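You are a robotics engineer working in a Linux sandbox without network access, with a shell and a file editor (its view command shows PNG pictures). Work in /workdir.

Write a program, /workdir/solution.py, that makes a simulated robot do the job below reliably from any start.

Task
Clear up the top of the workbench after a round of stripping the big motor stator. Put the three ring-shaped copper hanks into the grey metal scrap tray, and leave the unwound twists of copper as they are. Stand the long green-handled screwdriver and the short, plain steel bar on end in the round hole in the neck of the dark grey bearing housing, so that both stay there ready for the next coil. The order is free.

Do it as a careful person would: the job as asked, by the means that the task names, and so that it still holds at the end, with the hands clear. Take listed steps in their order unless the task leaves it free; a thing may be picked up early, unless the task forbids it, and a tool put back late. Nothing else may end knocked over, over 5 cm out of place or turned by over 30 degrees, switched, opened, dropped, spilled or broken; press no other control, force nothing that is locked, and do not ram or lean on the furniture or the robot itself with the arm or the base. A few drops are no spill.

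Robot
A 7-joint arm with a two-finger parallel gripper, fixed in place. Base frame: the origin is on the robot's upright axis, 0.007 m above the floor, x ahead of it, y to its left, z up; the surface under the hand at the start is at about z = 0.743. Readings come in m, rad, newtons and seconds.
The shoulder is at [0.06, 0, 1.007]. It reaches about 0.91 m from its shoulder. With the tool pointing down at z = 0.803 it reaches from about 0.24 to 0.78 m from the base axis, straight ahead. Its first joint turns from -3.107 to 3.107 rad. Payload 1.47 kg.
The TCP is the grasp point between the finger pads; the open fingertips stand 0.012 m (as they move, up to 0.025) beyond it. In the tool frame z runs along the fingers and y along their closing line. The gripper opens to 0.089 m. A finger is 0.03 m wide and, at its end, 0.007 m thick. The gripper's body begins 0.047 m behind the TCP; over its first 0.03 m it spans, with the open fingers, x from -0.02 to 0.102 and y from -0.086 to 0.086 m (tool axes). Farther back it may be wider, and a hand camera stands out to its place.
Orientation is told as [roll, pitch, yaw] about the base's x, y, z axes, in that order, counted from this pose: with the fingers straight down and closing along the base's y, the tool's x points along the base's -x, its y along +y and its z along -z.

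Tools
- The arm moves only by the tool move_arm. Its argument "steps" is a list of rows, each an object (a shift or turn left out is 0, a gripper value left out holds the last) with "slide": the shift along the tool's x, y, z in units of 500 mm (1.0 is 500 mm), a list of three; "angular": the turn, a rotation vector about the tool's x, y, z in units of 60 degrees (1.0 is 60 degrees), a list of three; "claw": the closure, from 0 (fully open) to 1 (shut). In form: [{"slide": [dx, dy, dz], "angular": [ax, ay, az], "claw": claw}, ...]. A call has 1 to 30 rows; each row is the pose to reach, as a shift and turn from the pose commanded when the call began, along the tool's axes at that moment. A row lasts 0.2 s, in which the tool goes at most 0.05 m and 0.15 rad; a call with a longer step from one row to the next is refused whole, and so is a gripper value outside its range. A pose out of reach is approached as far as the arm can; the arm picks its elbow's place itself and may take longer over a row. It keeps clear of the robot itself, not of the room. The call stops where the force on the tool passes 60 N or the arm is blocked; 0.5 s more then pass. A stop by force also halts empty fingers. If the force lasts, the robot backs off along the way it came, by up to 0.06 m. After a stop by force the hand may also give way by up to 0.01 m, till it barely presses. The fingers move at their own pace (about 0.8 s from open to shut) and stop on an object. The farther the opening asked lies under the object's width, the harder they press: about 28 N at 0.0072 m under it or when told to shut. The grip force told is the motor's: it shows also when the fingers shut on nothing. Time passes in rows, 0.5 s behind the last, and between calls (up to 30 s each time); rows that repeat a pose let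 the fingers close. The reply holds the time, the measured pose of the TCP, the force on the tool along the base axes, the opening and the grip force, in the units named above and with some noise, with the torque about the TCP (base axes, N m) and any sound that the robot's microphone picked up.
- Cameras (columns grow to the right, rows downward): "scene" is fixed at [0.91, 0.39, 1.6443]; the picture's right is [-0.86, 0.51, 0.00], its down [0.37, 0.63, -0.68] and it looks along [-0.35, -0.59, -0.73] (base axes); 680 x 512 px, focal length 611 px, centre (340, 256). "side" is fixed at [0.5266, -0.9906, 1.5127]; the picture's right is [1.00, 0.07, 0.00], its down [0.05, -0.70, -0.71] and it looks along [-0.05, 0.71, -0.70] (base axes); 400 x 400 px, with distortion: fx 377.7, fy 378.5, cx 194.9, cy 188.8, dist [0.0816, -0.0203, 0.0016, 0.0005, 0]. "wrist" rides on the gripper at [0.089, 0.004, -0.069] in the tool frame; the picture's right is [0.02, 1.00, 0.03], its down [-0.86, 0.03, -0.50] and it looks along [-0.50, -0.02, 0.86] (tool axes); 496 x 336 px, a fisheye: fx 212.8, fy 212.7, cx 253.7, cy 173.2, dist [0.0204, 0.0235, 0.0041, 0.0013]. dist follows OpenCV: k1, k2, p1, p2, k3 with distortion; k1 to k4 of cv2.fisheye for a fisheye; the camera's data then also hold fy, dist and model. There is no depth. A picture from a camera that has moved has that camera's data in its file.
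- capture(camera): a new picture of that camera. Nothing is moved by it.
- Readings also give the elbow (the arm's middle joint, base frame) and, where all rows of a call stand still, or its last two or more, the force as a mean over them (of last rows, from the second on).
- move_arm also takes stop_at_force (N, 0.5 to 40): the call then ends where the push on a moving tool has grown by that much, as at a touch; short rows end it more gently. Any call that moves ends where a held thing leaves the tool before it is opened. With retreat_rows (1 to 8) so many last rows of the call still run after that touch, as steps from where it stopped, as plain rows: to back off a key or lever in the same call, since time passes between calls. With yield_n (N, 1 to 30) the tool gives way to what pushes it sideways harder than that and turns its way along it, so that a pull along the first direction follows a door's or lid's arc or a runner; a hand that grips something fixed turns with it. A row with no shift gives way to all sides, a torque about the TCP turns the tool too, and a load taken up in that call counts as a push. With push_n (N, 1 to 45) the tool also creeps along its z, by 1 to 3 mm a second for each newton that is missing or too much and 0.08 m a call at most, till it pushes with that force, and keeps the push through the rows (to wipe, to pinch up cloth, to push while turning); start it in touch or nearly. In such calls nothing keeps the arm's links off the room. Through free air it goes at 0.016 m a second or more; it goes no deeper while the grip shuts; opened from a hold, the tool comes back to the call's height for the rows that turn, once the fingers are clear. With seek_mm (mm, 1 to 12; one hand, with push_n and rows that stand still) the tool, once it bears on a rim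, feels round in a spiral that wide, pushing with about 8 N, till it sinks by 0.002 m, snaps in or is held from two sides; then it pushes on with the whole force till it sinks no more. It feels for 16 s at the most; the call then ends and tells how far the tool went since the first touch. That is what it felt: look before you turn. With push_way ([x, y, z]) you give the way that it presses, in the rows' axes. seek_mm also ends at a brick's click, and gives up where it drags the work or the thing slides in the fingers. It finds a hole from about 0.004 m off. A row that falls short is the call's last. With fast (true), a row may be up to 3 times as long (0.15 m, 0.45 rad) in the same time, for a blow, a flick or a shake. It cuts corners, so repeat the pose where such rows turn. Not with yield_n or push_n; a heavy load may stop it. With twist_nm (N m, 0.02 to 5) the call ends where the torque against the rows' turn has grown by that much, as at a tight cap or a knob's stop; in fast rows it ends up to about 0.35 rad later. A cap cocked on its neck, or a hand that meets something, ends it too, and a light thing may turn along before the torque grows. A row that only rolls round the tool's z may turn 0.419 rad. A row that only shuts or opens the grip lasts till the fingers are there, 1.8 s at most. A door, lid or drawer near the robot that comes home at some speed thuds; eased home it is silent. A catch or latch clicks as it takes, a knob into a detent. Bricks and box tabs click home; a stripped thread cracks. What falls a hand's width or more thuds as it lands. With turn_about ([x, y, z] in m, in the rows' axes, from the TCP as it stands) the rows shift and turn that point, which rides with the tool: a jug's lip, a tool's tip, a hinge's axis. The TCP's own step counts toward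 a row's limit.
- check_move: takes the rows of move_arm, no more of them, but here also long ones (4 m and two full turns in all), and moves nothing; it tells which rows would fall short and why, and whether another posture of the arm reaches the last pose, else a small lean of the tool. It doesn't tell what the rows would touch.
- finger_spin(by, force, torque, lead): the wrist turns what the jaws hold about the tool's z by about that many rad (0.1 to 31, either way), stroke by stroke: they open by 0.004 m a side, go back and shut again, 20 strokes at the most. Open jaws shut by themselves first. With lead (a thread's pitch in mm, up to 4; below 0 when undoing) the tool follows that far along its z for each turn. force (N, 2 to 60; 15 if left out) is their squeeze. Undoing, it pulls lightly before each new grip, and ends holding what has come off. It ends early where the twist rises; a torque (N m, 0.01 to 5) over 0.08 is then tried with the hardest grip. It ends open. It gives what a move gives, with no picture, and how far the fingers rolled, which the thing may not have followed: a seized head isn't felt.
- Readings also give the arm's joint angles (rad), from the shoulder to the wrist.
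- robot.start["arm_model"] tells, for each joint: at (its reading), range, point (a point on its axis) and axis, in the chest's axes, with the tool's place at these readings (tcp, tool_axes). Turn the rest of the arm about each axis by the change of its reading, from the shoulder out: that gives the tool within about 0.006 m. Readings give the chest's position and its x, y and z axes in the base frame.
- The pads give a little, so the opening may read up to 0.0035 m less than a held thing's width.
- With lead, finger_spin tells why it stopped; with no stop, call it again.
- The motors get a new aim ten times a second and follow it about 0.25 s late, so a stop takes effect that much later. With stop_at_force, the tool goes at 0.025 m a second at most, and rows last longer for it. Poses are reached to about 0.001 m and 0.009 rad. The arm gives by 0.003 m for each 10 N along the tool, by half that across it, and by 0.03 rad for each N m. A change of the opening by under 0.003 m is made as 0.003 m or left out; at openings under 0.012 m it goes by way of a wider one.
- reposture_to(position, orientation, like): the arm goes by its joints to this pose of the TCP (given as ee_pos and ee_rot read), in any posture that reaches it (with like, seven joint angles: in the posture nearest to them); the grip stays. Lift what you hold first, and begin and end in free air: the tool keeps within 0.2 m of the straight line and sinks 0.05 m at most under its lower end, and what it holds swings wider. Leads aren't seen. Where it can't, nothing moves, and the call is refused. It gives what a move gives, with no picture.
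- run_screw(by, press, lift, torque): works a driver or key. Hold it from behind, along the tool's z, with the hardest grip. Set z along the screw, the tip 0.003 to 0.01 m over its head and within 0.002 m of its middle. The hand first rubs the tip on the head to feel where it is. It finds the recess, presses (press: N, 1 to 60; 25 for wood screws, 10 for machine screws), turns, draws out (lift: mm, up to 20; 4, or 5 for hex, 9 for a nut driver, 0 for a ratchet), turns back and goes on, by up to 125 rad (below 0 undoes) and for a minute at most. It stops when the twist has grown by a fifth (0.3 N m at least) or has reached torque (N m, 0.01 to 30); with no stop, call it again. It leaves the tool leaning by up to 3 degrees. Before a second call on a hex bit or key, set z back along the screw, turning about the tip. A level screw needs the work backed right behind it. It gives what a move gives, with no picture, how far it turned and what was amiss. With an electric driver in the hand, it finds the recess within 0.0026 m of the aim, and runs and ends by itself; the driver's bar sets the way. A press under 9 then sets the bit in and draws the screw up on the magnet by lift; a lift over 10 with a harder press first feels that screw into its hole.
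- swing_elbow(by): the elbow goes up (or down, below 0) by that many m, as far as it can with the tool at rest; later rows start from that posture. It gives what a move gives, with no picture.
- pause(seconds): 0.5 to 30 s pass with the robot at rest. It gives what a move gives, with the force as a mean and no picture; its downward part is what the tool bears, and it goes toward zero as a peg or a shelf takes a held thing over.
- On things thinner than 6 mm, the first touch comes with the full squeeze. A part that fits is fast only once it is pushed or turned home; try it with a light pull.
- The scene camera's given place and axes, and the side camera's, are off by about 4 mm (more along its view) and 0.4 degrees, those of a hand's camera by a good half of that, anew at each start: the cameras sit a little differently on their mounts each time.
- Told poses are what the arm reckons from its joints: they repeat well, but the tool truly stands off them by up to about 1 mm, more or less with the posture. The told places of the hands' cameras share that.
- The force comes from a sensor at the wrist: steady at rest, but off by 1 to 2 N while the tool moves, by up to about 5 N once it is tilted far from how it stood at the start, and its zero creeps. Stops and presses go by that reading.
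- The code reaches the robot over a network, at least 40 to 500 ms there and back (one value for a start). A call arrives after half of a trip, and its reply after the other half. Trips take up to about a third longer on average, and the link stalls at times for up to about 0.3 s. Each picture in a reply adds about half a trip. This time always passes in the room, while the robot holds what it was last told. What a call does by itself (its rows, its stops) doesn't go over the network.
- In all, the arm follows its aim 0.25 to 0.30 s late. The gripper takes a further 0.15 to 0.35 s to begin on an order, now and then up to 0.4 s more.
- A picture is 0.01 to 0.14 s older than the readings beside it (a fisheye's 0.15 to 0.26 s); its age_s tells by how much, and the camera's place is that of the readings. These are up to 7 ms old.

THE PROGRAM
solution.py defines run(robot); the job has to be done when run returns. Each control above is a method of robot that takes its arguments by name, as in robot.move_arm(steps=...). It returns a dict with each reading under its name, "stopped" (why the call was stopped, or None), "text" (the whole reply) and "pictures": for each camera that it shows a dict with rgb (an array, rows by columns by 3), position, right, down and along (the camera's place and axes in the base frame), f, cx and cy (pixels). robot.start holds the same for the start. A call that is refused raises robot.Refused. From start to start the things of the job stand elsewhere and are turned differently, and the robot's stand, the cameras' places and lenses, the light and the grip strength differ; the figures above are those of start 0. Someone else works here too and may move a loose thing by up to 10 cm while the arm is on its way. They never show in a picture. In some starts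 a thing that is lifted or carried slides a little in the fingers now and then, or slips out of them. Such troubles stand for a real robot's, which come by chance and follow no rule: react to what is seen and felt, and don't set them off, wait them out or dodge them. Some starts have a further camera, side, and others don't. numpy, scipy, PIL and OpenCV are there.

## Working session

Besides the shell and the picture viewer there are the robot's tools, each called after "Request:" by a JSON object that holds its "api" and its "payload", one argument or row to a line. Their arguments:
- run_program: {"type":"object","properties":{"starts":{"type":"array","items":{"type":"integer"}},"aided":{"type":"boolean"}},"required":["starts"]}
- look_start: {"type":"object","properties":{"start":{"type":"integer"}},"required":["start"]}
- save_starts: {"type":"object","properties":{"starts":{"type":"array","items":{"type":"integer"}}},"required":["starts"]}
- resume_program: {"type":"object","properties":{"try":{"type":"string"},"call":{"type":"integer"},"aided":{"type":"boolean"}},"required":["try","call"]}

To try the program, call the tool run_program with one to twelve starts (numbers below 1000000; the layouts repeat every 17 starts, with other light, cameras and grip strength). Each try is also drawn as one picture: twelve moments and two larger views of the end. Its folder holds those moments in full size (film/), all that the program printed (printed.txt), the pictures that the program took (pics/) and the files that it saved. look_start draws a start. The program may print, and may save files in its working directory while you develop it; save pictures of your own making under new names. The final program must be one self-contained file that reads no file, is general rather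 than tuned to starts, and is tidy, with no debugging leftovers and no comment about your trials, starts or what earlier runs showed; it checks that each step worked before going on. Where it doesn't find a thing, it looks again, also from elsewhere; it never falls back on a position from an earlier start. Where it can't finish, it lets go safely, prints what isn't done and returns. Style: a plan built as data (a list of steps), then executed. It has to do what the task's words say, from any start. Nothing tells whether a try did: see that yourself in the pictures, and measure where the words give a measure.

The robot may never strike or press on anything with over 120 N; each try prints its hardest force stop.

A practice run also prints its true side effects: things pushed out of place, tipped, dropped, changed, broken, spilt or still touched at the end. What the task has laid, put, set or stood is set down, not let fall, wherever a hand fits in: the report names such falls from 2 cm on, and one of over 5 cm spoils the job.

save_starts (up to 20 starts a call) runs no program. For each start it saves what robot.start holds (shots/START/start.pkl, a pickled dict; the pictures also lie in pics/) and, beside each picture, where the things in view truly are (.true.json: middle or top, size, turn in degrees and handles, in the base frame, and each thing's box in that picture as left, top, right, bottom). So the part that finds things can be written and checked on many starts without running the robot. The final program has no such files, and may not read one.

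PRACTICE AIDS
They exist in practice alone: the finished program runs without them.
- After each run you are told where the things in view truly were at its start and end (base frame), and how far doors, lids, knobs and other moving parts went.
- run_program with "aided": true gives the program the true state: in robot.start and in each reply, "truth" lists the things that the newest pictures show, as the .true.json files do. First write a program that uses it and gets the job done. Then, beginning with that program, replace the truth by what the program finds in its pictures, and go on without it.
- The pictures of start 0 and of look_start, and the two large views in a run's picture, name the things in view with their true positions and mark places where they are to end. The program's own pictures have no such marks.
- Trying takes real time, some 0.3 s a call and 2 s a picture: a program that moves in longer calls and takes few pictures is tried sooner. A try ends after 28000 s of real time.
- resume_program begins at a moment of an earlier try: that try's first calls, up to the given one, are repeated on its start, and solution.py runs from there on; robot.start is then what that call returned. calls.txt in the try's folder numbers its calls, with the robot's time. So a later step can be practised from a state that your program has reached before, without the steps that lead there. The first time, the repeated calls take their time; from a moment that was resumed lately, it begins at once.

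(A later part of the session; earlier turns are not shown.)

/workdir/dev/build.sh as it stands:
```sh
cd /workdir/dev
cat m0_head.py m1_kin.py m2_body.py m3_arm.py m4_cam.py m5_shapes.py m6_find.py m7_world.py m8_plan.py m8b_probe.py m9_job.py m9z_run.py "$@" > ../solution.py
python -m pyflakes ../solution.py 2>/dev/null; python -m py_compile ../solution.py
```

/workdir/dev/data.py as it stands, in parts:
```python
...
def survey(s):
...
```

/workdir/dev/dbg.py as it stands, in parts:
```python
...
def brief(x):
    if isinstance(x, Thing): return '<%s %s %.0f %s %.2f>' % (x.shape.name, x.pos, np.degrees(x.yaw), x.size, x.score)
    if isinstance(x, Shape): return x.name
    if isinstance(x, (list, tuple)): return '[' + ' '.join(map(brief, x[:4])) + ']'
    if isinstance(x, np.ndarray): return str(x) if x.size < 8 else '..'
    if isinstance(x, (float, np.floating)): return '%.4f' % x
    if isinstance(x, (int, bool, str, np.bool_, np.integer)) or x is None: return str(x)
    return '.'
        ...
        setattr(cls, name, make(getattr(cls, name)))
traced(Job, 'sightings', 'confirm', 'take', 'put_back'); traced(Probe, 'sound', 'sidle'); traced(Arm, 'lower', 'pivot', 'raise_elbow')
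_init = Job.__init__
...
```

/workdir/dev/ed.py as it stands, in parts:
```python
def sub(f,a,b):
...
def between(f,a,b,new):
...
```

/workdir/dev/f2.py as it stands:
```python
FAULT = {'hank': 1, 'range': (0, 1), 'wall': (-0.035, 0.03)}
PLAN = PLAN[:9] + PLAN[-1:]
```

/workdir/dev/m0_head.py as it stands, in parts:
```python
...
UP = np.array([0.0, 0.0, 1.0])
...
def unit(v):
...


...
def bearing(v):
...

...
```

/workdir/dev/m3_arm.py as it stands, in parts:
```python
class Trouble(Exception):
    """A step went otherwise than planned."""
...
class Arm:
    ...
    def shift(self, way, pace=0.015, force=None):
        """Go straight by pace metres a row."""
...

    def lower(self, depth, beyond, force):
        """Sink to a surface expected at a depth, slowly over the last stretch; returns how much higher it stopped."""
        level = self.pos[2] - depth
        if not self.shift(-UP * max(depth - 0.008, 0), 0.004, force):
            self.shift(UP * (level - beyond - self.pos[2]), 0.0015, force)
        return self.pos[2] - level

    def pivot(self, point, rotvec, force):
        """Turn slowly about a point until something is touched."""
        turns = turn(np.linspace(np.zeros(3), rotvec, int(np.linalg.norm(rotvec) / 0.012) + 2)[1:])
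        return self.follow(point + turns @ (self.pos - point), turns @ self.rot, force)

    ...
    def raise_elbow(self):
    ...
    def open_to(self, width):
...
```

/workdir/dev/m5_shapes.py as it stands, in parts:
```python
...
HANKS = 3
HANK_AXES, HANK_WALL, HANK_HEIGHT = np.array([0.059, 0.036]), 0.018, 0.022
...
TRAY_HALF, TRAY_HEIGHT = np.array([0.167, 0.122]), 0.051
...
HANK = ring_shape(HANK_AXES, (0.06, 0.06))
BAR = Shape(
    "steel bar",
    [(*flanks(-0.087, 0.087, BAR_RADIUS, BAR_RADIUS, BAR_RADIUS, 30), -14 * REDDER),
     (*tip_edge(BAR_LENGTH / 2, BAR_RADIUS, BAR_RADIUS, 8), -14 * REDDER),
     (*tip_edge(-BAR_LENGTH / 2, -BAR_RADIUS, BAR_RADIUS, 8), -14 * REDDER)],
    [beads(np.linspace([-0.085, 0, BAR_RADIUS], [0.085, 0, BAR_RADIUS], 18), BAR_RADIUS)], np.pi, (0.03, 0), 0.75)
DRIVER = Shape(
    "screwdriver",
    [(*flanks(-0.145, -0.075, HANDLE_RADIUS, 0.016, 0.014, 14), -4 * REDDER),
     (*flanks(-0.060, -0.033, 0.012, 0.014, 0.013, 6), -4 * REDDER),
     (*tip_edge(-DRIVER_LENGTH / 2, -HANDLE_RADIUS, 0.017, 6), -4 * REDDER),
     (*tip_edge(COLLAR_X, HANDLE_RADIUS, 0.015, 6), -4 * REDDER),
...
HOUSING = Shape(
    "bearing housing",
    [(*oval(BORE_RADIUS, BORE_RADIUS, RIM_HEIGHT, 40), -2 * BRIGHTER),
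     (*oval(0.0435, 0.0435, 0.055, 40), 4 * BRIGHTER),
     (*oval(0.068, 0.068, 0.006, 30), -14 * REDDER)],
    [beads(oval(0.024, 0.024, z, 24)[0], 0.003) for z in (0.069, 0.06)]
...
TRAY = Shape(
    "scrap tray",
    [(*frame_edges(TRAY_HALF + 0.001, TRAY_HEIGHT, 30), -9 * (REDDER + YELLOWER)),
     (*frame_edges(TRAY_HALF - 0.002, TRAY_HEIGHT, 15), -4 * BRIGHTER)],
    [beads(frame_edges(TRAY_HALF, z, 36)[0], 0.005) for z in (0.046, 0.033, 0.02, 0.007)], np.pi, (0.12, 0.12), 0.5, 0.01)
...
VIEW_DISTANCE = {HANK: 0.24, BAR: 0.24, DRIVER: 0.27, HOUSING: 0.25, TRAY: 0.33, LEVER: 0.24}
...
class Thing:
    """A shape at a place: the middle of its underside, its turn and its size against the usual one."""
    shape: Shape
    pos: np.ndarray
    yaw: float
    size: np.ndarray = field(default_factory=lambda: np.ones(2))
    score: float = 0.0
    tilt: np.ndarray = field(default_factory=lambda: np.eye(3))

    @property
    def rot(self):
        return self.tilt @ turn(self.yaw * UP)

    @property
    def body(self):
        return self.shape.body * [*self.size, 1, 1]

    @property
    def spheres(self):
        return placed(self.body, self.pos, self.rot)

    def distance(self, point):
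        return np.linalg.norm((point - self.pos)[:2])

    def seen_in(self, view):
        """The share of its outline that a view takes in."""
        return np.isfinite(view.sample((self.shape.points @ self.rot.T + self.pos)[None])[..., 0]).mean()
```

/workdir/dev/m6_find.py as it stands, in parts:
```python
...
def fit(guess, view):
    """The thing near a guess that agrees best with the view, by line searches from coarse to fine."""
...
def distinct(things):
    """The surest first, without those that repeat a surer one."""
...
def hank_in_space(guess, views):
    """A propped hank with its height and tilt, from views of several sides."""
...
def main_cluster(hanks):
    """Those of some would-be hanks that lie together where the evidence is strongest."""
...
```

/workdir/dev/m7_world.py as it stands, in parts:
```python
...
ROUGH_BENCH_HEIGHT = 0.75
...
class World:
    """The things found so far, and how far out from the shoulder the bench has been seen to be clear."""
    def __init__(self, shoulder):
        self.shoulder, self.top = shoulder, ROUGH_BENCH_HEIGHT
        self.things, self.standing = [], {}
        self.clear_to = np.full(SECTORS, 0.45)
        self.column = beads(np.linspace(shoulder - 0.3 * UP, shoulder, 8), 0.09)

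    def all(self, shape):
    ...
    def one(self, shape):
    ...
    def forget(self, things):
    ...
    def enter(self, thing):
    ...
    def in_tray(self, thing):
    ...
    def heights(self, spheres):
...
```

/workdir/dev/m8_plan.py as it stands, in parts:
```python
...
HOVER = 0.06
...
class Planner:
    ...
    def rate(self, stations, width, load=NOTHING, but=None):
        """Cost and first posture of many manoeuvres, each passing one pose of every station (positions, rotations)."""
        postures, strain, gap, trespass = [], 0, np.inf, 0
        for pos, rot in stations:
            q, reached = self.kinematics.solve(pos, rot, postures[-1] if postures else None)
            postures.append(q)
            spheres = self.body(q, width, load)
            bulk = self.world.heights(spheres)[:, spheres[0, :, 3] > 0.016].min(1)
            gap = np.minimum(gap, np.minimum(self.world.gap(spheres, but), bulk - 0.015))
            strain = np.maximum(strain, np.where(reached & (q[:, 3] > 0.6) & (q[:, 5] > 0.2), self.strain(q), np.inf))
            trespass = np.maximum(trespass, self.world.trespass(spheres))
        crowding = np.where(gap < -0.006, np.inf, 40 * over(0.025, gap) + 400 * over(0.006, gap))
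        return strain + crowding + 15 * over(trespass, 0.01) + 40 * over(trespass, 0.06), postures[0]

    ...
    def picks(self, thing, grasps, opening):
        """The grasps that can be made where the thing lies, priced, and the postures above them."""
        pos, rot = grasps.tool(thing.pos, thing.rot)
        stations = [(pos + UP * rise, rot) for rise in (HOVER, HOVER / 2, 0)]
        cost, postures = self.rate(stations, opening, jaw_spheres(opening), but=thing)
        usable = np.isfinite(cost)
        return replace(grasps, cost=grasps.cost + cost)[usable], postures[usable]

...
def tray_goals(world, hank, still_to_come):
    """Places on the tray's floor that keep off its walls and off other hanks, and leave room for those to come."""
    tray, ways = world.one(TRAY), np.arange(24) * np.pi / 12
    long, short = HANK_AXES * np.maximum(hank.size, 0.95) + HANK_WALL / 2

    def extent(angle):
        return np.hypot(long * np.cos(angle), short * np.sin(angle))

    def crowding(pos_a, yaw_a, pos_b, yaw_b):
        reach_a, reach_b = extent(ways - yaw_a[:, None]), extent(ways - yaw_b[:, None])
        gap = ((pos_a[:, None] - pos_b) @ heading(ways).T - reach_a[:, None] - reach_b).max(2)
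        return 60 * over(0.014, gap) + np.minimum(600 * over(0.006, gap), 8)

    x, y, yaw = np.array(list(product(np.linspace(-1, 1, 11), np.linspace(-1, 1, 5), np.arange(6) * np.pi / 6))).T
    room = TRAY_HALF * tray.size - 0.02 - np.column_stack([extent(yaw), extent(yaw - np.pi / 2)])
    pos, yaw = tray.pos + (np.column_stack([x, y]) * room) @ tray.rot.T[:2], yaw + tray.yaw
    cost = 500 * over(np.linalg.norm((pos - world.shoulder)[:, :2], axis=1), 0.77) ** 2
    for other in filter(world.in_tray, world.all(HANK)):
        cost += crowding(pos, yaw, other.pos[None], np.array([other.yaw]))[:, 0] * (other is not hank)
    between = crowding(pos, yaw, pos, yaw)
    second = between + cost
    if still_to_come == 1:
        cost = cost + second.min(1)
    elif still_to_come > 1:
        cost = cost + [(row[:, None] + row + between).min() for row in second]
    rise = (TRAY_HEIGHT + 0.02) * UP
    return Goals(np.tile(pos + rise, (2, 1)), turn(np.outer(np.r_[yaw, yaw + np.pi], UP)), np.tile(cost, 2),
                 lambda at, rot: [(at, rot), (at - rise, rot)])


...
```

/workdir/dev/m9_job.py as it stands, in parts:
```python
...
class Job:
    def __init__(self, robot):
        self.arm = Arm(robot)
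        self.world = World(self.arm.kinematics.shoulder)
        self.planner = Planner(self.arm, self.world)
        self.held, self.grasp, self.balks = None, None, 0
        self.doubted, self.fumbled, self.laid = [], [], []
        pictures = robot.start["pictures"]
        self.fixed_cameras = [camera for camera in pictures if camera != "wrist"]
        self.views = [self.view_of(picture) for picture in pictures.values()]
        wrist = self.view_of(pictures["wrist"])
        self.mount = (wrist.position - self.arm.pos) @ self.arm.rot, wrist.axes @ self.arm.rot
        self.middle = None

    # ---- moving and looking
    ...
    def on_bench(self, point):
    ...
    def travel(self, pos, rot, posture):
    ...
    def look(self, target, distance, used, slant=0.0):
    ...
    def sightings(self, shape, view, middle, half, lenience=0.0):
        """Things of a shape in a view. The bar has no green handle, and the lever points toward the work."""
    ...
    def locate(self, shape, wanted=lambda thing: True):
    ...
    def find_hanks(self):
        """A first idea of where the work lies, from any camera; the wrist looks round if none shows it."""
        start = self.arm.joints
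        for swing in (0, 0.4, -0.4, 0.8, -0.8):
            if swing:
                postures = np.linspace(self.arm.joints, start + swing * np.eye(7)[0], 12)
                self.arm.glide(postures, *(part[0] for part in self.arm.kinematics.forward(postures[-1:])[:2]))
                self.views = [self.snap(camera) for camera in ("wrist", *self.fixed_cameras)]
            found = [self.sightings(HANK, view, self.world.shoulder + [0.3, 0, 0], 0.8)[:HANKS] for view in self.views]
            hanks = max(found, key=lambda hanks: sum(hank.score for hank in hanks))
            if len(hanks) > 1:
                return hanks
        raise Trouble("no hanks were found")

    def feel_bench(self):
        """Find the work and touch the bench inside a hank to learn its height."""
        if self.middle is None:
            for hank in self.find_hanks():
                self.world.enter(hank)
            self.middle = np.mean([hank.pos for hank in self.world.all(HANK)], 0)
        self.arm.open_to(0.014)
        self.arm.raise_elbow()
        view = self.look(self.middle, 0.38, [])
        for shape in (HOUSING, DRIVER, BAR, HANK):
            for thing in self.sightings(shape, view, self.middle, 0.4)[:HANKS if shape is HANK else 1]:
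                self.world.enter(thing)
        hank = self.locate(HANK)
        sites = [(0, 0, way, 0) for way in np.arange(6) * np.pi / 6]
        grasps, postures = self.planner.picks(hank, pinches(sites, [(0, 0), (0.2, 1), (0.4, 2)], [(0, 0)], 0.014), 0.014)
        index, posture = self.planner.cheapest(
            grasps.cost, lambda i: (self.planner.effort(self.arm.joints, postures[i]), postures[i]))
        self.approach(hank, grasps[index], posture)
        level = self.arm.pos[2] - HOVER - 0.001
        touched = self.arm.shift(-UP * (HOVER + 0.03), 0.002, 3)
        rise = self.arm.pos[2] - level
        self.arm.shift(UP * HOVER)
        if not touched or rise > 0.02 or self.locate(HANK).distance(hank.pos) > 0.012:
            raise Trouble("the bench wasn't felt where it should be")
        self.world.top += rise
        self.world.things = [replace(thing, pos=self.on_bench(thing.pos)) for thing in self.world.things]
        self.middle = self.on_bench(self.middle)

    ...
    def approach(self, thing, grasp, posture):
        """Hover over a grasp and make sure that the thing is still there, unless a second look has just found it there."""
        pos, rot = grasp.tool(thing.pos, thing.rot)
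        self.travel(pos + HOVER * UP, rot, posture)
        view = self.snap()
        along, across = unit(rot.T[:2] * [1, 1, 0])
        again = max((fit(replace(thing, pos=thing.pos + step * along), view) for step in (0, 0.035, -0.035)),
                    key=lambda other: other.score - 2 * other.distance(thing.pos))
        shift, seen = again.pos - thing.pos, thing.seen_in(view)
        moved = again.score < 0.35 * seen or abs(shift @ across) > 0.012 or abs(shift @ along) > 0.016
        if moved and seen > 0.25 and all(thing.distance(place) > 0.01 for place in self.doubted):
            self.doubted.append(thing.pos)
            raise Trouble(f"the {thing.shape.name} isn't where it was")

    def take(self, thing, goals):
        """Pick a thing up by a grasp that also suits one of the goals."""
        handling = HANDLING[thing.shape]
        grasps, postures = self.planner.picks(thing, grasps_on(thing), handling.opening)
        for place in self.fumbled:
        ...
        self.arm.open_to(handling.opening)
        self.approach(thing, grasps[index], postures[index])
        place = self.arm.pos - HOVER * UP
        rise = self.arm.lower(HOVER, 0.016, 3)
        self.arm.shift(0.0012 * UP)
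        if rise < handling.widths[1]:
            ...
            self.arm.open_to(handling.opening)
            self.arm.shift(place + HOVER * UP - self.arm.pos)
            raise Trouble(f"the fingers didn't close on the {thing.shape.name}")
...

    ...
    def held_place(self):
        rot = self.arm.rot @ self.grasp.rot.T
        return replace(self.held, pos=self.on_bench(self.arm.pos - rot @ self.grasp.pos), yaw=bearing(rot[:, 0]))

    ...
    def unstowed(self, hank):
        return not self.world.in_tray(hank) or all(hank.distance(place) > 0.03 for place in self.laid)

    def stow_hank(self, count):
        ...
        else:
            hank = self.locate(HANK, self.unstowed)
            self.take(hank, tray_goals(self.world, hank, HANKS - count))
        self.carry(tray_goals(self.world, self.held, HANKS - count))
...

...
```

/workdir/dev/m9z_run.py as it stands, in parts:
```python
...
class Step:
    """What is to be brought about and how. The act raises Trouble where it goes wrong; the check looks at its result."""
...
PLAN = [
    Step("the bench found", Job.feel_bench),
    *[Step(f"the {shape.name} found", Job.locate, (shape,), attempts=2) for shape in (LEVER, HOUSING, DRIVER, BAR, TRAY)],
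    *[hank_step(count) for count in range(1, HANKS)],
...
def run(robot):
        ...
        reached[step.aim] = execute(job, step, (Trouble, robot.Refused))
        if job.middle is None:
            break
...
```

View /workdir/pics/v.png

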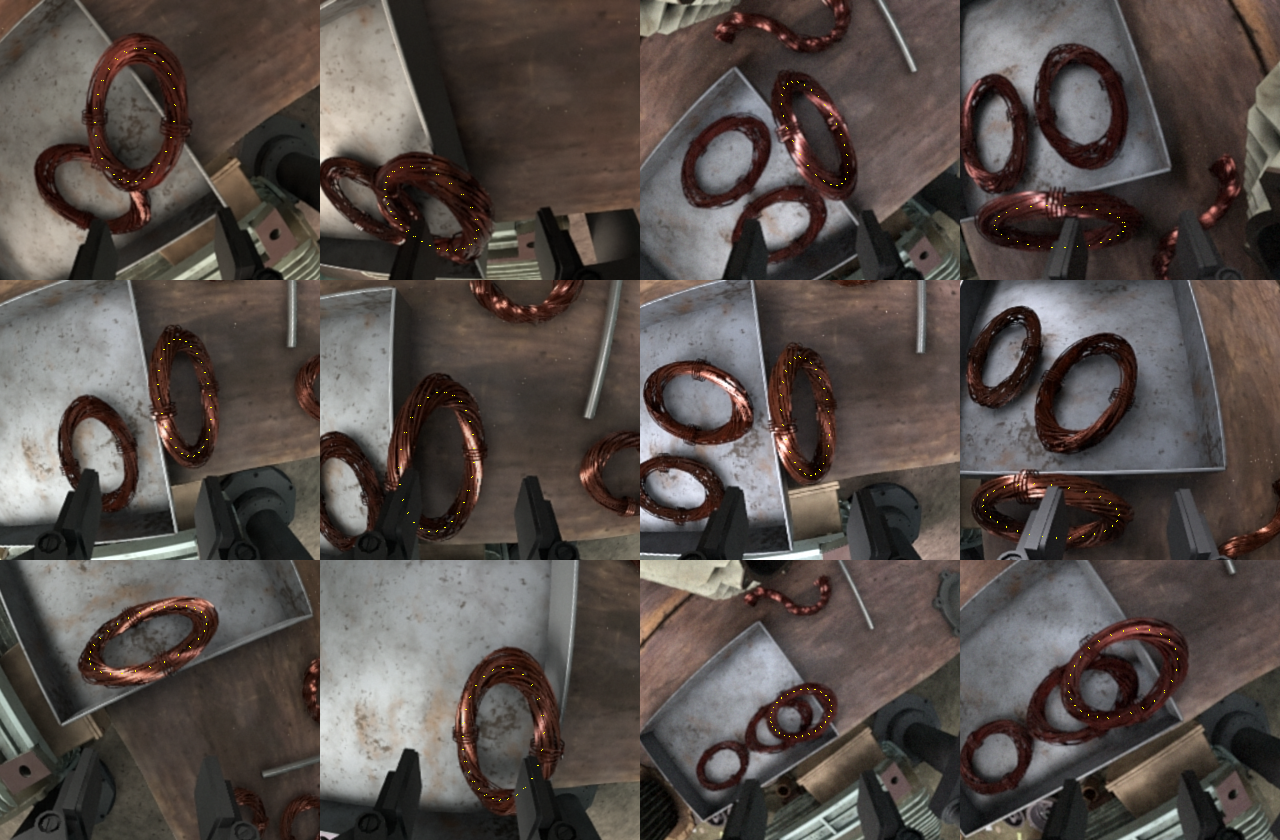

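```bash
cd /workdir/dev; python - <<'E'
from ed import *
between('m3_arm.py','    def lower(','    def pivot(','''    def lower(self, depth, beyond, force, up=UP):
        """Sink to a surface expected at a depth, slowly over the last stretch; returns how much higher it stopped."""
        level = self.pos @ up - depth
        if not self.shift(-up * max(depth - 0.008, 0), 0.004, force):
            self.shift(up * (level - beyond - self.pos @ up), 0.0015, force)
        return self.pos @ up - level

''')
sub('m8_plan.py','stations = [(pos + UP * rise, rot)','stations = [(pos + thing.up * rise, rot)')
sub('m8_plan.py','''            bulk = self.world.heights(spheres)[:, spheres[0, :, 3] > 0.016].min(1)
            gap = np.minimum(gap, np.minimum(self.world.gap(spheres, but), bulk - 0.015))
            strain = np.maximum(strain, np.where(reached & (q[:, 3] > 0.6) & (q[:, 5] > 0.2), self.strain(q), np.inf))
''','''            heights = self.world.heights(spheres)
            bulk = heights[:, spheres[0, :, 3] > 0.016].min(1)
            gap = np.minimum(gap, np.minimum(self.world.gap(spheres, but), bulk - 0.015))
            possible = reached & (q[:, 3] > 0.6) & (q[:, 5] > 0.2) & (heights.min(1) > -0.007)
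            strain = np.maximum(strain, np.where(possible, self.strain(q), np.inf))
''')
sub('m5_shapes.py','''    @property
    def body(self):''','''    @property
    def up(self):
        return self.tilt @ UP

    @property
    def body(self):''')
sub('m8_plan.py','''and leave room for those to come."""''','''and leave the near side to those to come."""''')
sub('m8_plan.py','''    rise = (TRAY_HEIGHT + 0.02) * UP
''','''    cost -= 4 * still_to_come * (pos - tray.pos) @ unit(tray.pos - world.middle)
    rise = (TRAY_HEIGHT + 0.02) * UP
''')
sub('m7_world.py','''        self.shoulder, self.top = shoulder, ROUGH_BENCH_HEIGHT
''','''        self.shoulder, self.top, self.middle = shoulder, ROUGH_BENCH_HEIGHT, None
''')
sub('m9_job.py','''        self.middle = None
''','')
s=open('/workdir/dev/m9_job.py').read().replace('self.middle','self.world.middle');open('/workdir/dev/m9_job.py','w').write(s)
sub('m9z_run.py','job.middle','job.world.middle')
sub('m9_job.py','''            found = [fit(replace(lever, yaw=lever.yaw + np.pi * (lever.rot[:, 0] @ (self.world.middle - lever.pos) < 0)), view)
                     for lever in found]
''','''            backward = [lever.rot[:, 0] @ (self.world.middle - lever.pos) < 0 for lever in found]
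            found = [fit(replace(lever, yaw=lever.yaw + np.pi * flip), view) for lever, flip in zip(found, backward)]
''')
between('m9_job.py','''            found = [self.sightings(HANK, view, self.world.shoulder''','''            if len(hanks) > 1:''','''            ahead = self.world.shoulder + [0.3, 0, 0]
            found = [hank for view in self.views for hank in self.sightings(HANK, view, ahead, 0.8, 0.1)]
            hanks = [hank for hank in distinct(main_cluster(found))[:HANKS] if hank.score > HANK.needed]
''')
between('m9_job.py','    def feel_bench(self):','        hank = self.locate(HANK)','''    def survey(self):
        """Find the work and look it over from above."""
        self.world = self.planner.world = World(self.world.shoulder)
        for hank in self.find_hanks():
            self.world.enter(hank)
        self.arm.raise_elbow()
        middle = np.mean([hank.pos for hank in self.world.all(HANK)], 0)
        view = self.look(middle, 0.38, [])
        hanks = main_cluster(self.sightings(HANK, view, middle, 0.4))[:HANKS]
        if len(hanks) < 2:
            raise Trouble("the hanks weren't seen from above")
        self.world.things, self.world.middle = [], np.mean([hank.pos for hank in hanks], 0)
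        others = [thing for shape in (HOUSING, DRIVER, BAR) for thing in self.sightings(shape, view, middle, 0.35)[:1]]
        for thing in hanks + others:
            self.world.enter(thing)

    def feel_bench(self):
        """Touch the bench inside a hank to learn its height."""
        self.arm.open_to(0.014)
''')
sub('m9z_run.py','''    Step("the bench found", Job.feel_bench),
''','''    Step("the work found", Job.survey, attempts=3),
    Step("the bench felt", Job.feel_bench),
''')
sub('m9_job.py','self.travel(pos + HOVER * UP, rot, posture)','self.travel(pos + HOVER * thing.up, rot, posture)')
sub('m9_job.py','''        place = self.arm.pos - HOVER * UP
        rise = self.arm.lower(HOVER, 0.016, 3)
''','''        place = self.arm.pos - HOVER * thing.up
        rise = self.arm.lower(HOVER, 0.006, 3, thing.up)
''')
sub('m9_job.py','self.arm.shift(place + HOVER * UP - self.arm.pos)','self.arm.shift(place + HOVER * thing.up - self.arm.pos)')
sub('m9_job.py','''        return replace(self.held, pos=self.on_bench(self.arm.pos - rot @ self.grasp.pos), yaw=bearing(rot[:, 0]))''','''        return Thing(self.held.shape, self.on_bench(self.arm.pos - rot @ self.grasp.pos), bearing(rot[:, 0]), self.held.size)''')
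sub('m9_job.py','''        return not self.world.in_tray(hank) or all(hank.distance(place) > 0.03 for place in self.laid)
''','''        """Whether a hank is still to be laid down; one that fell into the tray is, a winding far off isn't."""
        if self.world.in_tray(hank):
            return all(np.linalg.norm(hank.pos - place) > 0.025 for place in self.laid)
        return hank.distance(self.world.middle) < 0.4 or hank.distance(self.world.one(TRAY).pos) < 0.2

    def next_hank(self):
        """A hank to be taken; one that doesn't lie flat is measured from more sides."""
        hank = self.locate(HANK, self.unstowed)
        if hank.pos[2] > self.world.top:
            views, used = self.views[-1:], [self.views[-1].position]
            for _ in range(2):
                with suppress(NoWay):
                    views.append(self.look(hank.pos, VIEW_DISTANCE[HANK], used, 0.5))
            self.world.forget([hank])
            hank = hank_in_space(hank, views)
            self.world.things.append(hank)
        return hank
''')
sub('m9_job.py','''            hank = self.locate(HANK, self.unstowed)
            self.take''','''            hank = self.next_hank()
            self.take''')
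sub('m8_plan.py','HANK_AXES * np.maximum(hank.size, 0.95) + HANK_WALL / 2','HANK_AXES * hank.size + HANK_WALL / 2')
sub('dbg.py',"'take', 'put_back')","'take', 'put_back', 'next_hank')")
sub('dbg.py',"np.degrees(x.yaw), x.size, x.score)","np.degrees(x.yaw), x.size, x.score) + ('' if x.up[2] == 1 else str(x.up))")
E
sed -i 's/PLAN\[:9\]/PLAN[:10]/' f2.py; sh build.sh dbg.py f2.py
```

```text
(no output)
```

Request:
{"api": "run_program", "payload": {
  "starts": [31,19,25,26,28,30],
  "aided": true
}}

```text
start 31: the program ran to its end; ended at 321 s after 172 calls; force stops 0; side effects: none; picture: runs/029_start31/film.png
truly, at the start (base frame, m): tied copper hank middle [0.152, 0.596, 0.768], turned 43.0 degrees; copper scrap tray top [-0.02, 0.776, 0.76], turned -41.0 degrees; tied copper hank middle [0.226, 0.482, 0.768], turned -28.0 degrees; tied copper hank middle [0.356, 0.523, 0.768], turned -47.0 degrees; flat screwdriver middle [0.477, 0.468, 0.769], turned 114.0 degrees; bearing housing bore top [0.379, 0.372, 0.772], turned -32.0 degrees; steel bar middle [0.309, 0.615, 0.762], turned 37.0 degrees; press lever middle [0.565, 0.199, 0.936], turned to -0.0 degrees (shut 0.0, open 100.0); bearing housing middle [0.379, 0.372, 0.793], turned -32.0 degrees; 21 mm shim ring middle [0.564, 0.414, 0.759], turned -35.0 degrees; rubber sealing ring middle [0.58, 0.347, 0.759], turned -41.0 degrees; bolt and nut middle [0.599, 0.29, 0.776], turned 120.0 degrees; bolt and nut middle [0.583, 0.237, 0.774], turned 131.0 degrees; press ram middle [0.628, 0.123, 0.859], slid to -0.0 (shut 0.0, open 0.038); bolt and nut middle [0.631, 0.308, 0.765], turned -58.0 degrees; marker pen middle [0.66, 0.28, 0.765], turned -125.0 degrees
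truly, at the end (base frame, m): tied copper hank middle [-0.071, 0.784, 0.771], turned 53.0 degrees; copper scrap tray top [-0.019, 0.776, 0.76], turned -40.0 degrees; tied copper hank middle [0.024, 0.68, 0.771], turned -7.0 degrees; tied copper hank middle [0.078, 0.766, 0.771], turned -34.0 degrees; flat screwdriver middle [0.477, 0.468, 0.769], turned 114.0 degrees; bearing housing bore top [0.379, 0.372, 0.772], turned -32.0 degrees; steel bar middle [0.309, 0.615, 0.762], turned 37.0 degrees; bearing housing middle [0.379, 0.372, 0.793], turned -32.0 degrees; pulled copper coil middle [0.254, 0.716, 0.766]; half drawn copper coil middle [0.448, 0.692, 0.793]; press lever middle [0.565, 0.199, 0.936], turned to -0.0 degrees (shut 0.0, open 100.0)
truly, parts that move: press lever turns from 0 (shut) to 100 (open) degrees: -0 at the start, -0 to -0 on the way, -0 at the end; press ram slides from 0 (shut) to 38 (open) mm: -0 at the start, -0 to -0 on the way, -0 at the end
1 of 3 hanks in the tray: injected slip
2 of 3 hanks in the tray: injected slip
3 of 3 hanks in the tray: injected slip
Not done: the screwdriver standing in the housing; the steel bar standing in the housing
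t=321 pics=34 cpu=23 top=0.7566

start 19: the program ran to its end; ended at 367 s after 166 calls; force stops 0; side effects: none; picture: runs/029_start19/film.png
truly, at the start (base frame, m): tied copper hank middle [0.674, -0.293, 0.754], turned -68.0 degrees; copper scrap tray top [0.858, -0.129, 0.745], turned -137.0 degrees; tied copper hank middle [0.553, -0.388, 0.754], turned -153.0 degrees; tied copper hank middle [0.576, -0.51, 0.754], turned -130.0 degrees; flat screwdriver middle [0.517, -0.613, 0.755], turned 17.0 degrees; bearing housing bore top [0.424, -0.507, 0.759], turned -135.0 degrees; steel bar middle [0.684, -0.463, 0.748], turned -59.0 degrees; bearing housing middle [0.424, -0.507, 0.779], turned -135.0 degrees
truly, at the end (base frame, m): tied copper hank middle [0.798, -0.118, 0.756], turned -17.0 degrees; copper scrap tray top [0.857, -0.13, 0.745], turned -137.0 degrees; tied copper hank middle [0.867, -0.036, 0.756], turned -165.0 degrees; tied copper hank middle [0.811, -0.233, 0.756], turned -46.0 degrees; flat screwdriver middle [0.517, -0.613, 0.755], turned 17.0 degrees; steel bar middle [0.684, -0.463, 0.748], turned -59.0 degrees; bearing housing middle [0.424, -0.507, 0.779], turned -135.0 degrees; half drawn copper coil middle [0.745, -0.61, 0.779]; pulled copper coil middle [0.792, -0.42, 0.752]; press lever middle [0.243, -0.671, 0.922], turned to -0.0 degrees (shut 0.0, open 100.0); rubber sealing ring middle [0.387, -0.702, 0.745], turned -137.0 degrees; 21 mm shim ring middle [0.487, -0.751, 0.745], turned -173.0 degrees; bolt and nut middle [0.31, -0.681, 0.762], turned 39.0 degrees
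truly, parts that move: press lever turns from 0 (shut) to 100 (open) degrees: -0 at the start, -0 to -0 on the way, -0 at the end
1 of 3 hanks in the tray: injected slip
2 of 3 hanks in the tray: injected slip
3 of 3 hanks in the tray: injected slip
Not done: the screwdriver standing in the housing; the steel bar standing in the housing
t=367 pics=32 cpu=23 top=0.7432

start 25: the program ran to its end; ended at 298 s after 160 calls; force stops 0; side effects: none; picture: runs/029_start25/film.png
truly, at the start (base frame, m): tied copper hank middle [0.57, 0.306, 0.757], turned -178.0 degrees; copper scrap tray top [0.617, 0.548, 0.748], turned -89.0 degrees; tied copper hank middle [0.533, 0.172, 0.757], turned -91.0 degrees; tied copper hank middle [0.673, 0.105, 0.757], turned -98.0 degrees; flat screwdriver middle [0.716, -0.027, 0.757], turned 65.0 degrees; steel bar middle [0.717, 0.196, 0.751], turned -11.0 degrees; press lever middle [0.58, -0.273, 0.925], turned to -0.0 degrees (shut 0.0, open 100.0); bearing housing middle [0.574, -0.025, 0.782], turned -99.0 degrees; press ram middle [0.564, -0.37, 0.847], slid to -0.0 (shut 0.0, open 0.038); bolt and nut middle [0.631, -0.23, 0.754], turned -115.0 degrees; bolt and nut middle [0.669, -0.237, 0.753], turned -110.0 degrees; rubber sealing ring middle [0.699, -0.185, 0.748], turned -89.0 degrees; bolt and nut middle [0.704, -0.249, 0.754], turned -106.0 degrees; marker pen middle [0.703, -0.289, 0.753], turned -173.0 degrees; hex nut middle [0.78, -0.147, 0.75], turned -45.0 degrees; 36 mm shim ring middle [0.747, -0.311, 0.747], turned -89.0 degrees
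truly, at the end (base frame, m): tied copper hank middle [0.562, 0.612, 0.76], turned -89.0 degrees; copper scrap tray top [0.617, 0.548, 0.748], turned -89.0 degrees; tied copper hank middle [0.567, 0.463, 0.76], turned -91.0 degrees; tied copper hank middle [0.678, 0.477, 0.76], turned -87.0 degrees; flat screwdriver middle [0.716, -0.027, 0.757], turned 65.0 degrees; bearing housing bore top [0.574, -0.025, 0.761], turned -99.0 degrees; steel bar middle [0.717, 0.196, 0.751], turned -11.0 degrees; bearing housing middle [0.574, -0.025, 0.782], turned -99.0 degrees; pulled copper coil middle [0.761, 0.298, 0.754]; half drawn copper coil middle [0.867, 0.144, 0.781]
truly, parts that move: press lever turns from 0 (shut) to 100 (open) degrees: -0 at the start, -0 to -0 on the way, -0 at the end; press ram slides from 0 (shut) to 38 (open) mm: -0 at the start, -0 to -0 on the way, -0 at the end
1 of 3 hanks in the tray: injected slip
2 of 3 hanks in the tray: injected slip
3 of 3 hanks in the tray: injected slip
Not done: the screwdriver standing in the housing; the steel bar standing in the housing
t=298 pics=30 cpu=23 top=0.7454

start 26: the program ran to its end; ended at 393 s after 214 calls; force stops 0; side effects: none; picture: runs/029_start26/film.png
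truly, at the start (base frame, m): tied copper hank middle [0.553, 0.242, 0.768], turned -175.0 degrees; copper scrap tray top [0.561, 0.492, 0.759], turned -93.0 degrees; tied copper hank middle [0.518, 0.086, 0.768], turned -106.0 degrees; tied copper hank middle [0.628, 0.041, 0.768], turned -90.0 degrees; flat screwdriver middle [0.655, -0.097, 0.768], turned 66.0 degrees; bearing housing bore top [0.526, -0.083, 0.772], turned -80.0 degrees; steel bar middle [0.671, 0.132, 0.762], turned -15.0 degrees; copper scrap tray middle [0.561, 0.492, 0.784], turned -93.0 degrees
truly, at the end (base frame, m): tied copper hank middle [0.509, 0.593, 0.771], turned 58.0 degrees; copper scrap tray top [0.561, 0.49, 0.759], turned -93.0 degrees; tied copper hank middle [0.532, 0.46, 0.771], turned -30.0 degrees; tied copper hank middle [0.628, 0.543, 0.771], turned 88.0 degrees; flat screwdriver middle [0.655, -0.097, 0.768], turned 66.0 degrees; steel bar middle [0.671, 0.132, 0.762], turned -15.0 degrees; bearing housing middle [0.526, -0.083, 0.793], turned -80.0 degrees; pulled copper coil middle [0.718, 0.238, 0.765]; half drawn copper coil middle [0.818, 0.07, 0.792]; press lever middle [0.503, -0.326, 0.936], turned to -0.0 degrees (shut 0.0, open 100.0); 21 mm shim ring middle [0.688, -0.215, 0.758], turned -112.0 degrees; rubber sealing ring middle [0.627, -0.246, 0.759], turned -93.0 degrees
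truly, parts that move: press lever turns from 0 (shut) to 100 (open) degrees: -0 at the start, -0 to -0 on the way, -0 at the end; press ram slides from 0 (shut) to 38 (open) mm: -0 at the start, -0 to -0 on the way, -0 at the end
1 of 3 hanks in the tray: injected slip
1 of 3 hanks in the tray: the fingers didn't close on the hank
2 of 3 hanks in the tray: the fingers didn't close on the hank
2 of 3 hanks in the tray: it has left the fingers
2 of 3 hanks in the tray: injected slip
2 of 3 hanks in the tray: it has left the fingers
3 of 3 hanks in the tray: injected slip
Not done: the screwdriver standing in the housing; the steel bar standing in the housing
t=393 pics=40 cpu=26 top=0.7576

start 28: the program ran to its end; ended at 328 s after 177 calls; force stops 0; side effects: none; picture: runs/029_start28/film.png
truly, at the start (base frame, m): tied copper hank middle [0.704, 0.267, 0.754], turned -18.0 degrees; copper scrap tray top [0.704, 0.5, 0.745], turned -93.0 degrees; tied copper hank middle [0.665, 0.129, 0.754], turned -83.0 degrees; tied copper hank middle [0.779, 0.046, 0.754], turned -91.0 degrees; flat screwdriver middle [0.812, -0.082, 0.754], turned 61.0 degrees; steel bar middle [0.828, 0.14, 0.748], turned -15.0 degrees; press lever middle [0.659, -0.318, 0.922], turned to -0.0 degrees (shut 0.0, open 100.0); press ram middle [0.637, -0.414, 0.844], slid to -0.0 (shut 0.0, open 0.038)
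truly, at the end (base frame, m): tied copper hank middle [0.636, 0.554, 0.757], turned -62.0 degrees; copper scrap tray top [0.704, 0.501, 0.745], turned -93.0 degrees; tied copper hank middle [0.647, 0.408, 0.757], turned 178.0 degrees; tied copper hank middle [0.768, 0.438, 0.757], turned -95.0 degrees; flat screwdriver middle [0.812, -0.082, 0.754], turned 61.0 degrees; steel bar middle [0.828, 0.14, 0.748], turned -15.0 degrees; bearing housing middle [0.685, -0.077, 0.779], turned -78.0 degrees; pulled copper coil middle [0.875, 0.245, 0.751]; half drawn copper coil middle [0.975, 0.077, 0.778]; press lever middle [0.659, -0.318, 0.922], turned to -0.0 degrees (shut 0.0, open 100.0)
truly, parts that move: press lever turns from 0 (shut) to 100 (open) degrees: -0 at the start, -0 to -0 on the way, -0 at the end; press ram slides from 0 (shut) to 38 (open) mm: -0 at the start, -0 to -0 on the way, -0 at the end
1 of 3 hanks in the tray: injected slip
2 of 3 hanks in the tray: the hank isn't where it was
2 of 3 hanks in the tray: the fingers didn't close on the hank
2 of 3 hanks in the tray: injected slip
3 of 3 hanks in the tray: injected slip
Not done: the screwdriver standing in the housing; the steel bar standing in the housing
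t=328 pics=33 cpu=25 top=0.7428

start 30: the program ran to its end; ended at 355 s after 200 calls; force stops 0; side effects: none; picture: runs/029_start30/film.png
truly, at the start (base frame, m): tied copper hank middle [0.577, -0.277, 0.752], turned -62.0 degrees; copper scrap tray top [0.8, -0.132, 0.744], turned -140.0 degrees; tied copper hank middle [0.465, -0.346, 0.752], turned -147.0 degrees; tied copper hank middle [0.487, -0.464, 0.752], turned -137.0 degrees; flat screwdriver middle [0.414, -0.569, 0.753], turned 14.0 degrees; steel bar middle [0.588, -0.43, 0.747], turned -62.0 degrees; press lever middle [0.137, -0.617, 0.92], turned to -0.0 degrees (shut 0.0, open 100.0); bearing housing middle [0.341, -0.46, 0.777], turned -132.0 degrees; press ram middle [0.052, -0.666, 0.843], slid to -0.0 (shut 0.0, open 0.038); bolt and nut middle [0.203, -0.63, 0.758], turned 43.0 degrees
truly, at the end (base frame, m): tied copper hank middle [0.833, -0.053, 0.755], turned -19.0 degrees; copper scrap tray top [0.8, -0.131, 0.744], turned -140.0 degrees; tied copper hank middle [0.812, -0.179, 0.755], turned -80.0 degrees; tied copper hank middle [0.72, -0.108, 0.755], turned -106.0 degrees; flat screwdriver middle [0.414, -0.569, 0.753], turned 14.0 degrees; steel bar middle [0.588, -0.43, 0.747], turned -62.0 degrees; bearing housing middle [0.341, -0.46, 0.777], turned -132.0 degrees; half drawn copper coil middle [0.642, -0.58, 0.777]; pulled copper coil middle [0.697, -0.393, 0.75]; press lever middle [0.137, -0.617, 0.92], turned to -0.0 degrees (shut 0.0, open 100.0); 21 mm shim ring middle [0.373, -0.676, 0.743], turned -161.0 degrees; rubber sealing ring middle [0.28, -0.655, 0.743], turned -140.0 degrees; bolt and nut middle [0.203, -0.63, 0.758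], turned 43.0 degrees; burnt copper coil middle [0.881, -0.482, 0.964]
truly, parts that move: press lever turns from 0 (shut) to 100 (open) degrees: -0 at the start, -0 to -0 on the way, -0 at the end; press ram slides from 0 (shut) to 38 (open) mm: -0 at the start, -0 to -0 on the way, -0 at the end
1 of 3 hanks in the tray: it has left the fingers
1 of 3 hanks in the tray: injected slip
2 of 3 hanks in the tray: injected slip
3 of 3 hanks in the tray: it has left the fingers
3 of 3 hanks in the tray: injected slip
Not done: the screwdriver standing in the housing; the steel bar standing in the housing
t=355 pics=38 cpu=27 top=0.7422
```

```bash
cd /workdir/dev; grep -h "next_hank.*>\[" ../runs/029_*/log.txt | sed -E 's/  +/ /g' | cut -c1-120; for r in 26 28; do grep -E "next_hank|lower \[0.06|open_to 0 |RAISED" ../runs/029_start$r/log.txt | grep -B3 "didn't close" | sed -E 's/  +/ /g' | cut -c1-130; done; cat > f3.py <<'E'
FAULT = {'screwdriver': 1, 'steel bar': 1, 'range': (0.1, 0.8)}
PLAN = PLAN[:7] + PLAN[10:12] + PLAN[13:]
E
sh build.sh dbg.py f3.py
```

```text
 223.3 16.7 next_hank [] -> <hank [ 0.768 -0.311 0.771] 132 [0.944 0.944] 0.82>[-0.512 -0.468 0.72 ]
 321.9 21.2 next_hank [] -> <hank [ 0.73 -0.187 0.783] 19 [0.941 0.941] 0.73>[0.21 0.228 0.951]
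 139.9 15.8 next_hank [] -> <hank [ 0.646 -0.203 0.802] 20 [0.933 0.933] 0.78>[0.02 0.023 1. ]
 112.0 12.4 next_hank [] -> <hank [0.068 0.658 0.793] 60 [0.992 0.992] 0.85>[-0.483 0.415 0.771]
 197.6 16.7 next_hank [] -> <hank [0.036 0.588 0.793] 20 [1.021 1.021] 0.83>[ 0.194 -0.739 0.645]
 106.6 11.7 next_hank [] -> <hank [0.571 0.394 0.758] 111 [1.014 1.056] 0.98>
 118.1 12.4 lower [0.0600 0.0060 3 [0. 0. 1.]] -> 0.0205
 121.3 12.4 open_to 0 0.0 [-0.3, -0.1, 5.8] 
 124.9 12.4 take [<hank [0.571 0.394 0.758] 111 [1.014 1.056] 0.98> .] RAISED Trouble("the fingers didn't close on the hank")
--
 174.6 15.0 next_hank [] -> <hank [0.518 0.084 0.758] 75 [1.048 1.037] 0.93>
 185.5 15.8 lower [0.0600 0.0060 3 [0. 0. 1.]] -> 0.0167
 188.3 15.8 open_to 0 0.0 [-1.1, -0.2, 8.2] 
 192.1 15.8 take [<hank [0.518 0.084 0.758] 75 [1.048 1.037] 0.93> .] RAISED Trouble("the fingers didn't close on the hank")
 160.0 16.6 next_hank [] -> <hank [0.682 0.065 0.743] 97 [0.989 0.969] 0.92>
 173.1 17.3 lower [0.0600 0.0060 3 [0. 0. 1.]] -> 0.0201
 176.1 17.3 open_to 0 0.0 [-0.8, -0.6, 4.2] 
 179.2 17.3 take [<hank [0.682 0.065 0.743] 97 [0.989 0.969] 0.92> .] RAISED Trouble("the fingers didn't close on the hank")
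```

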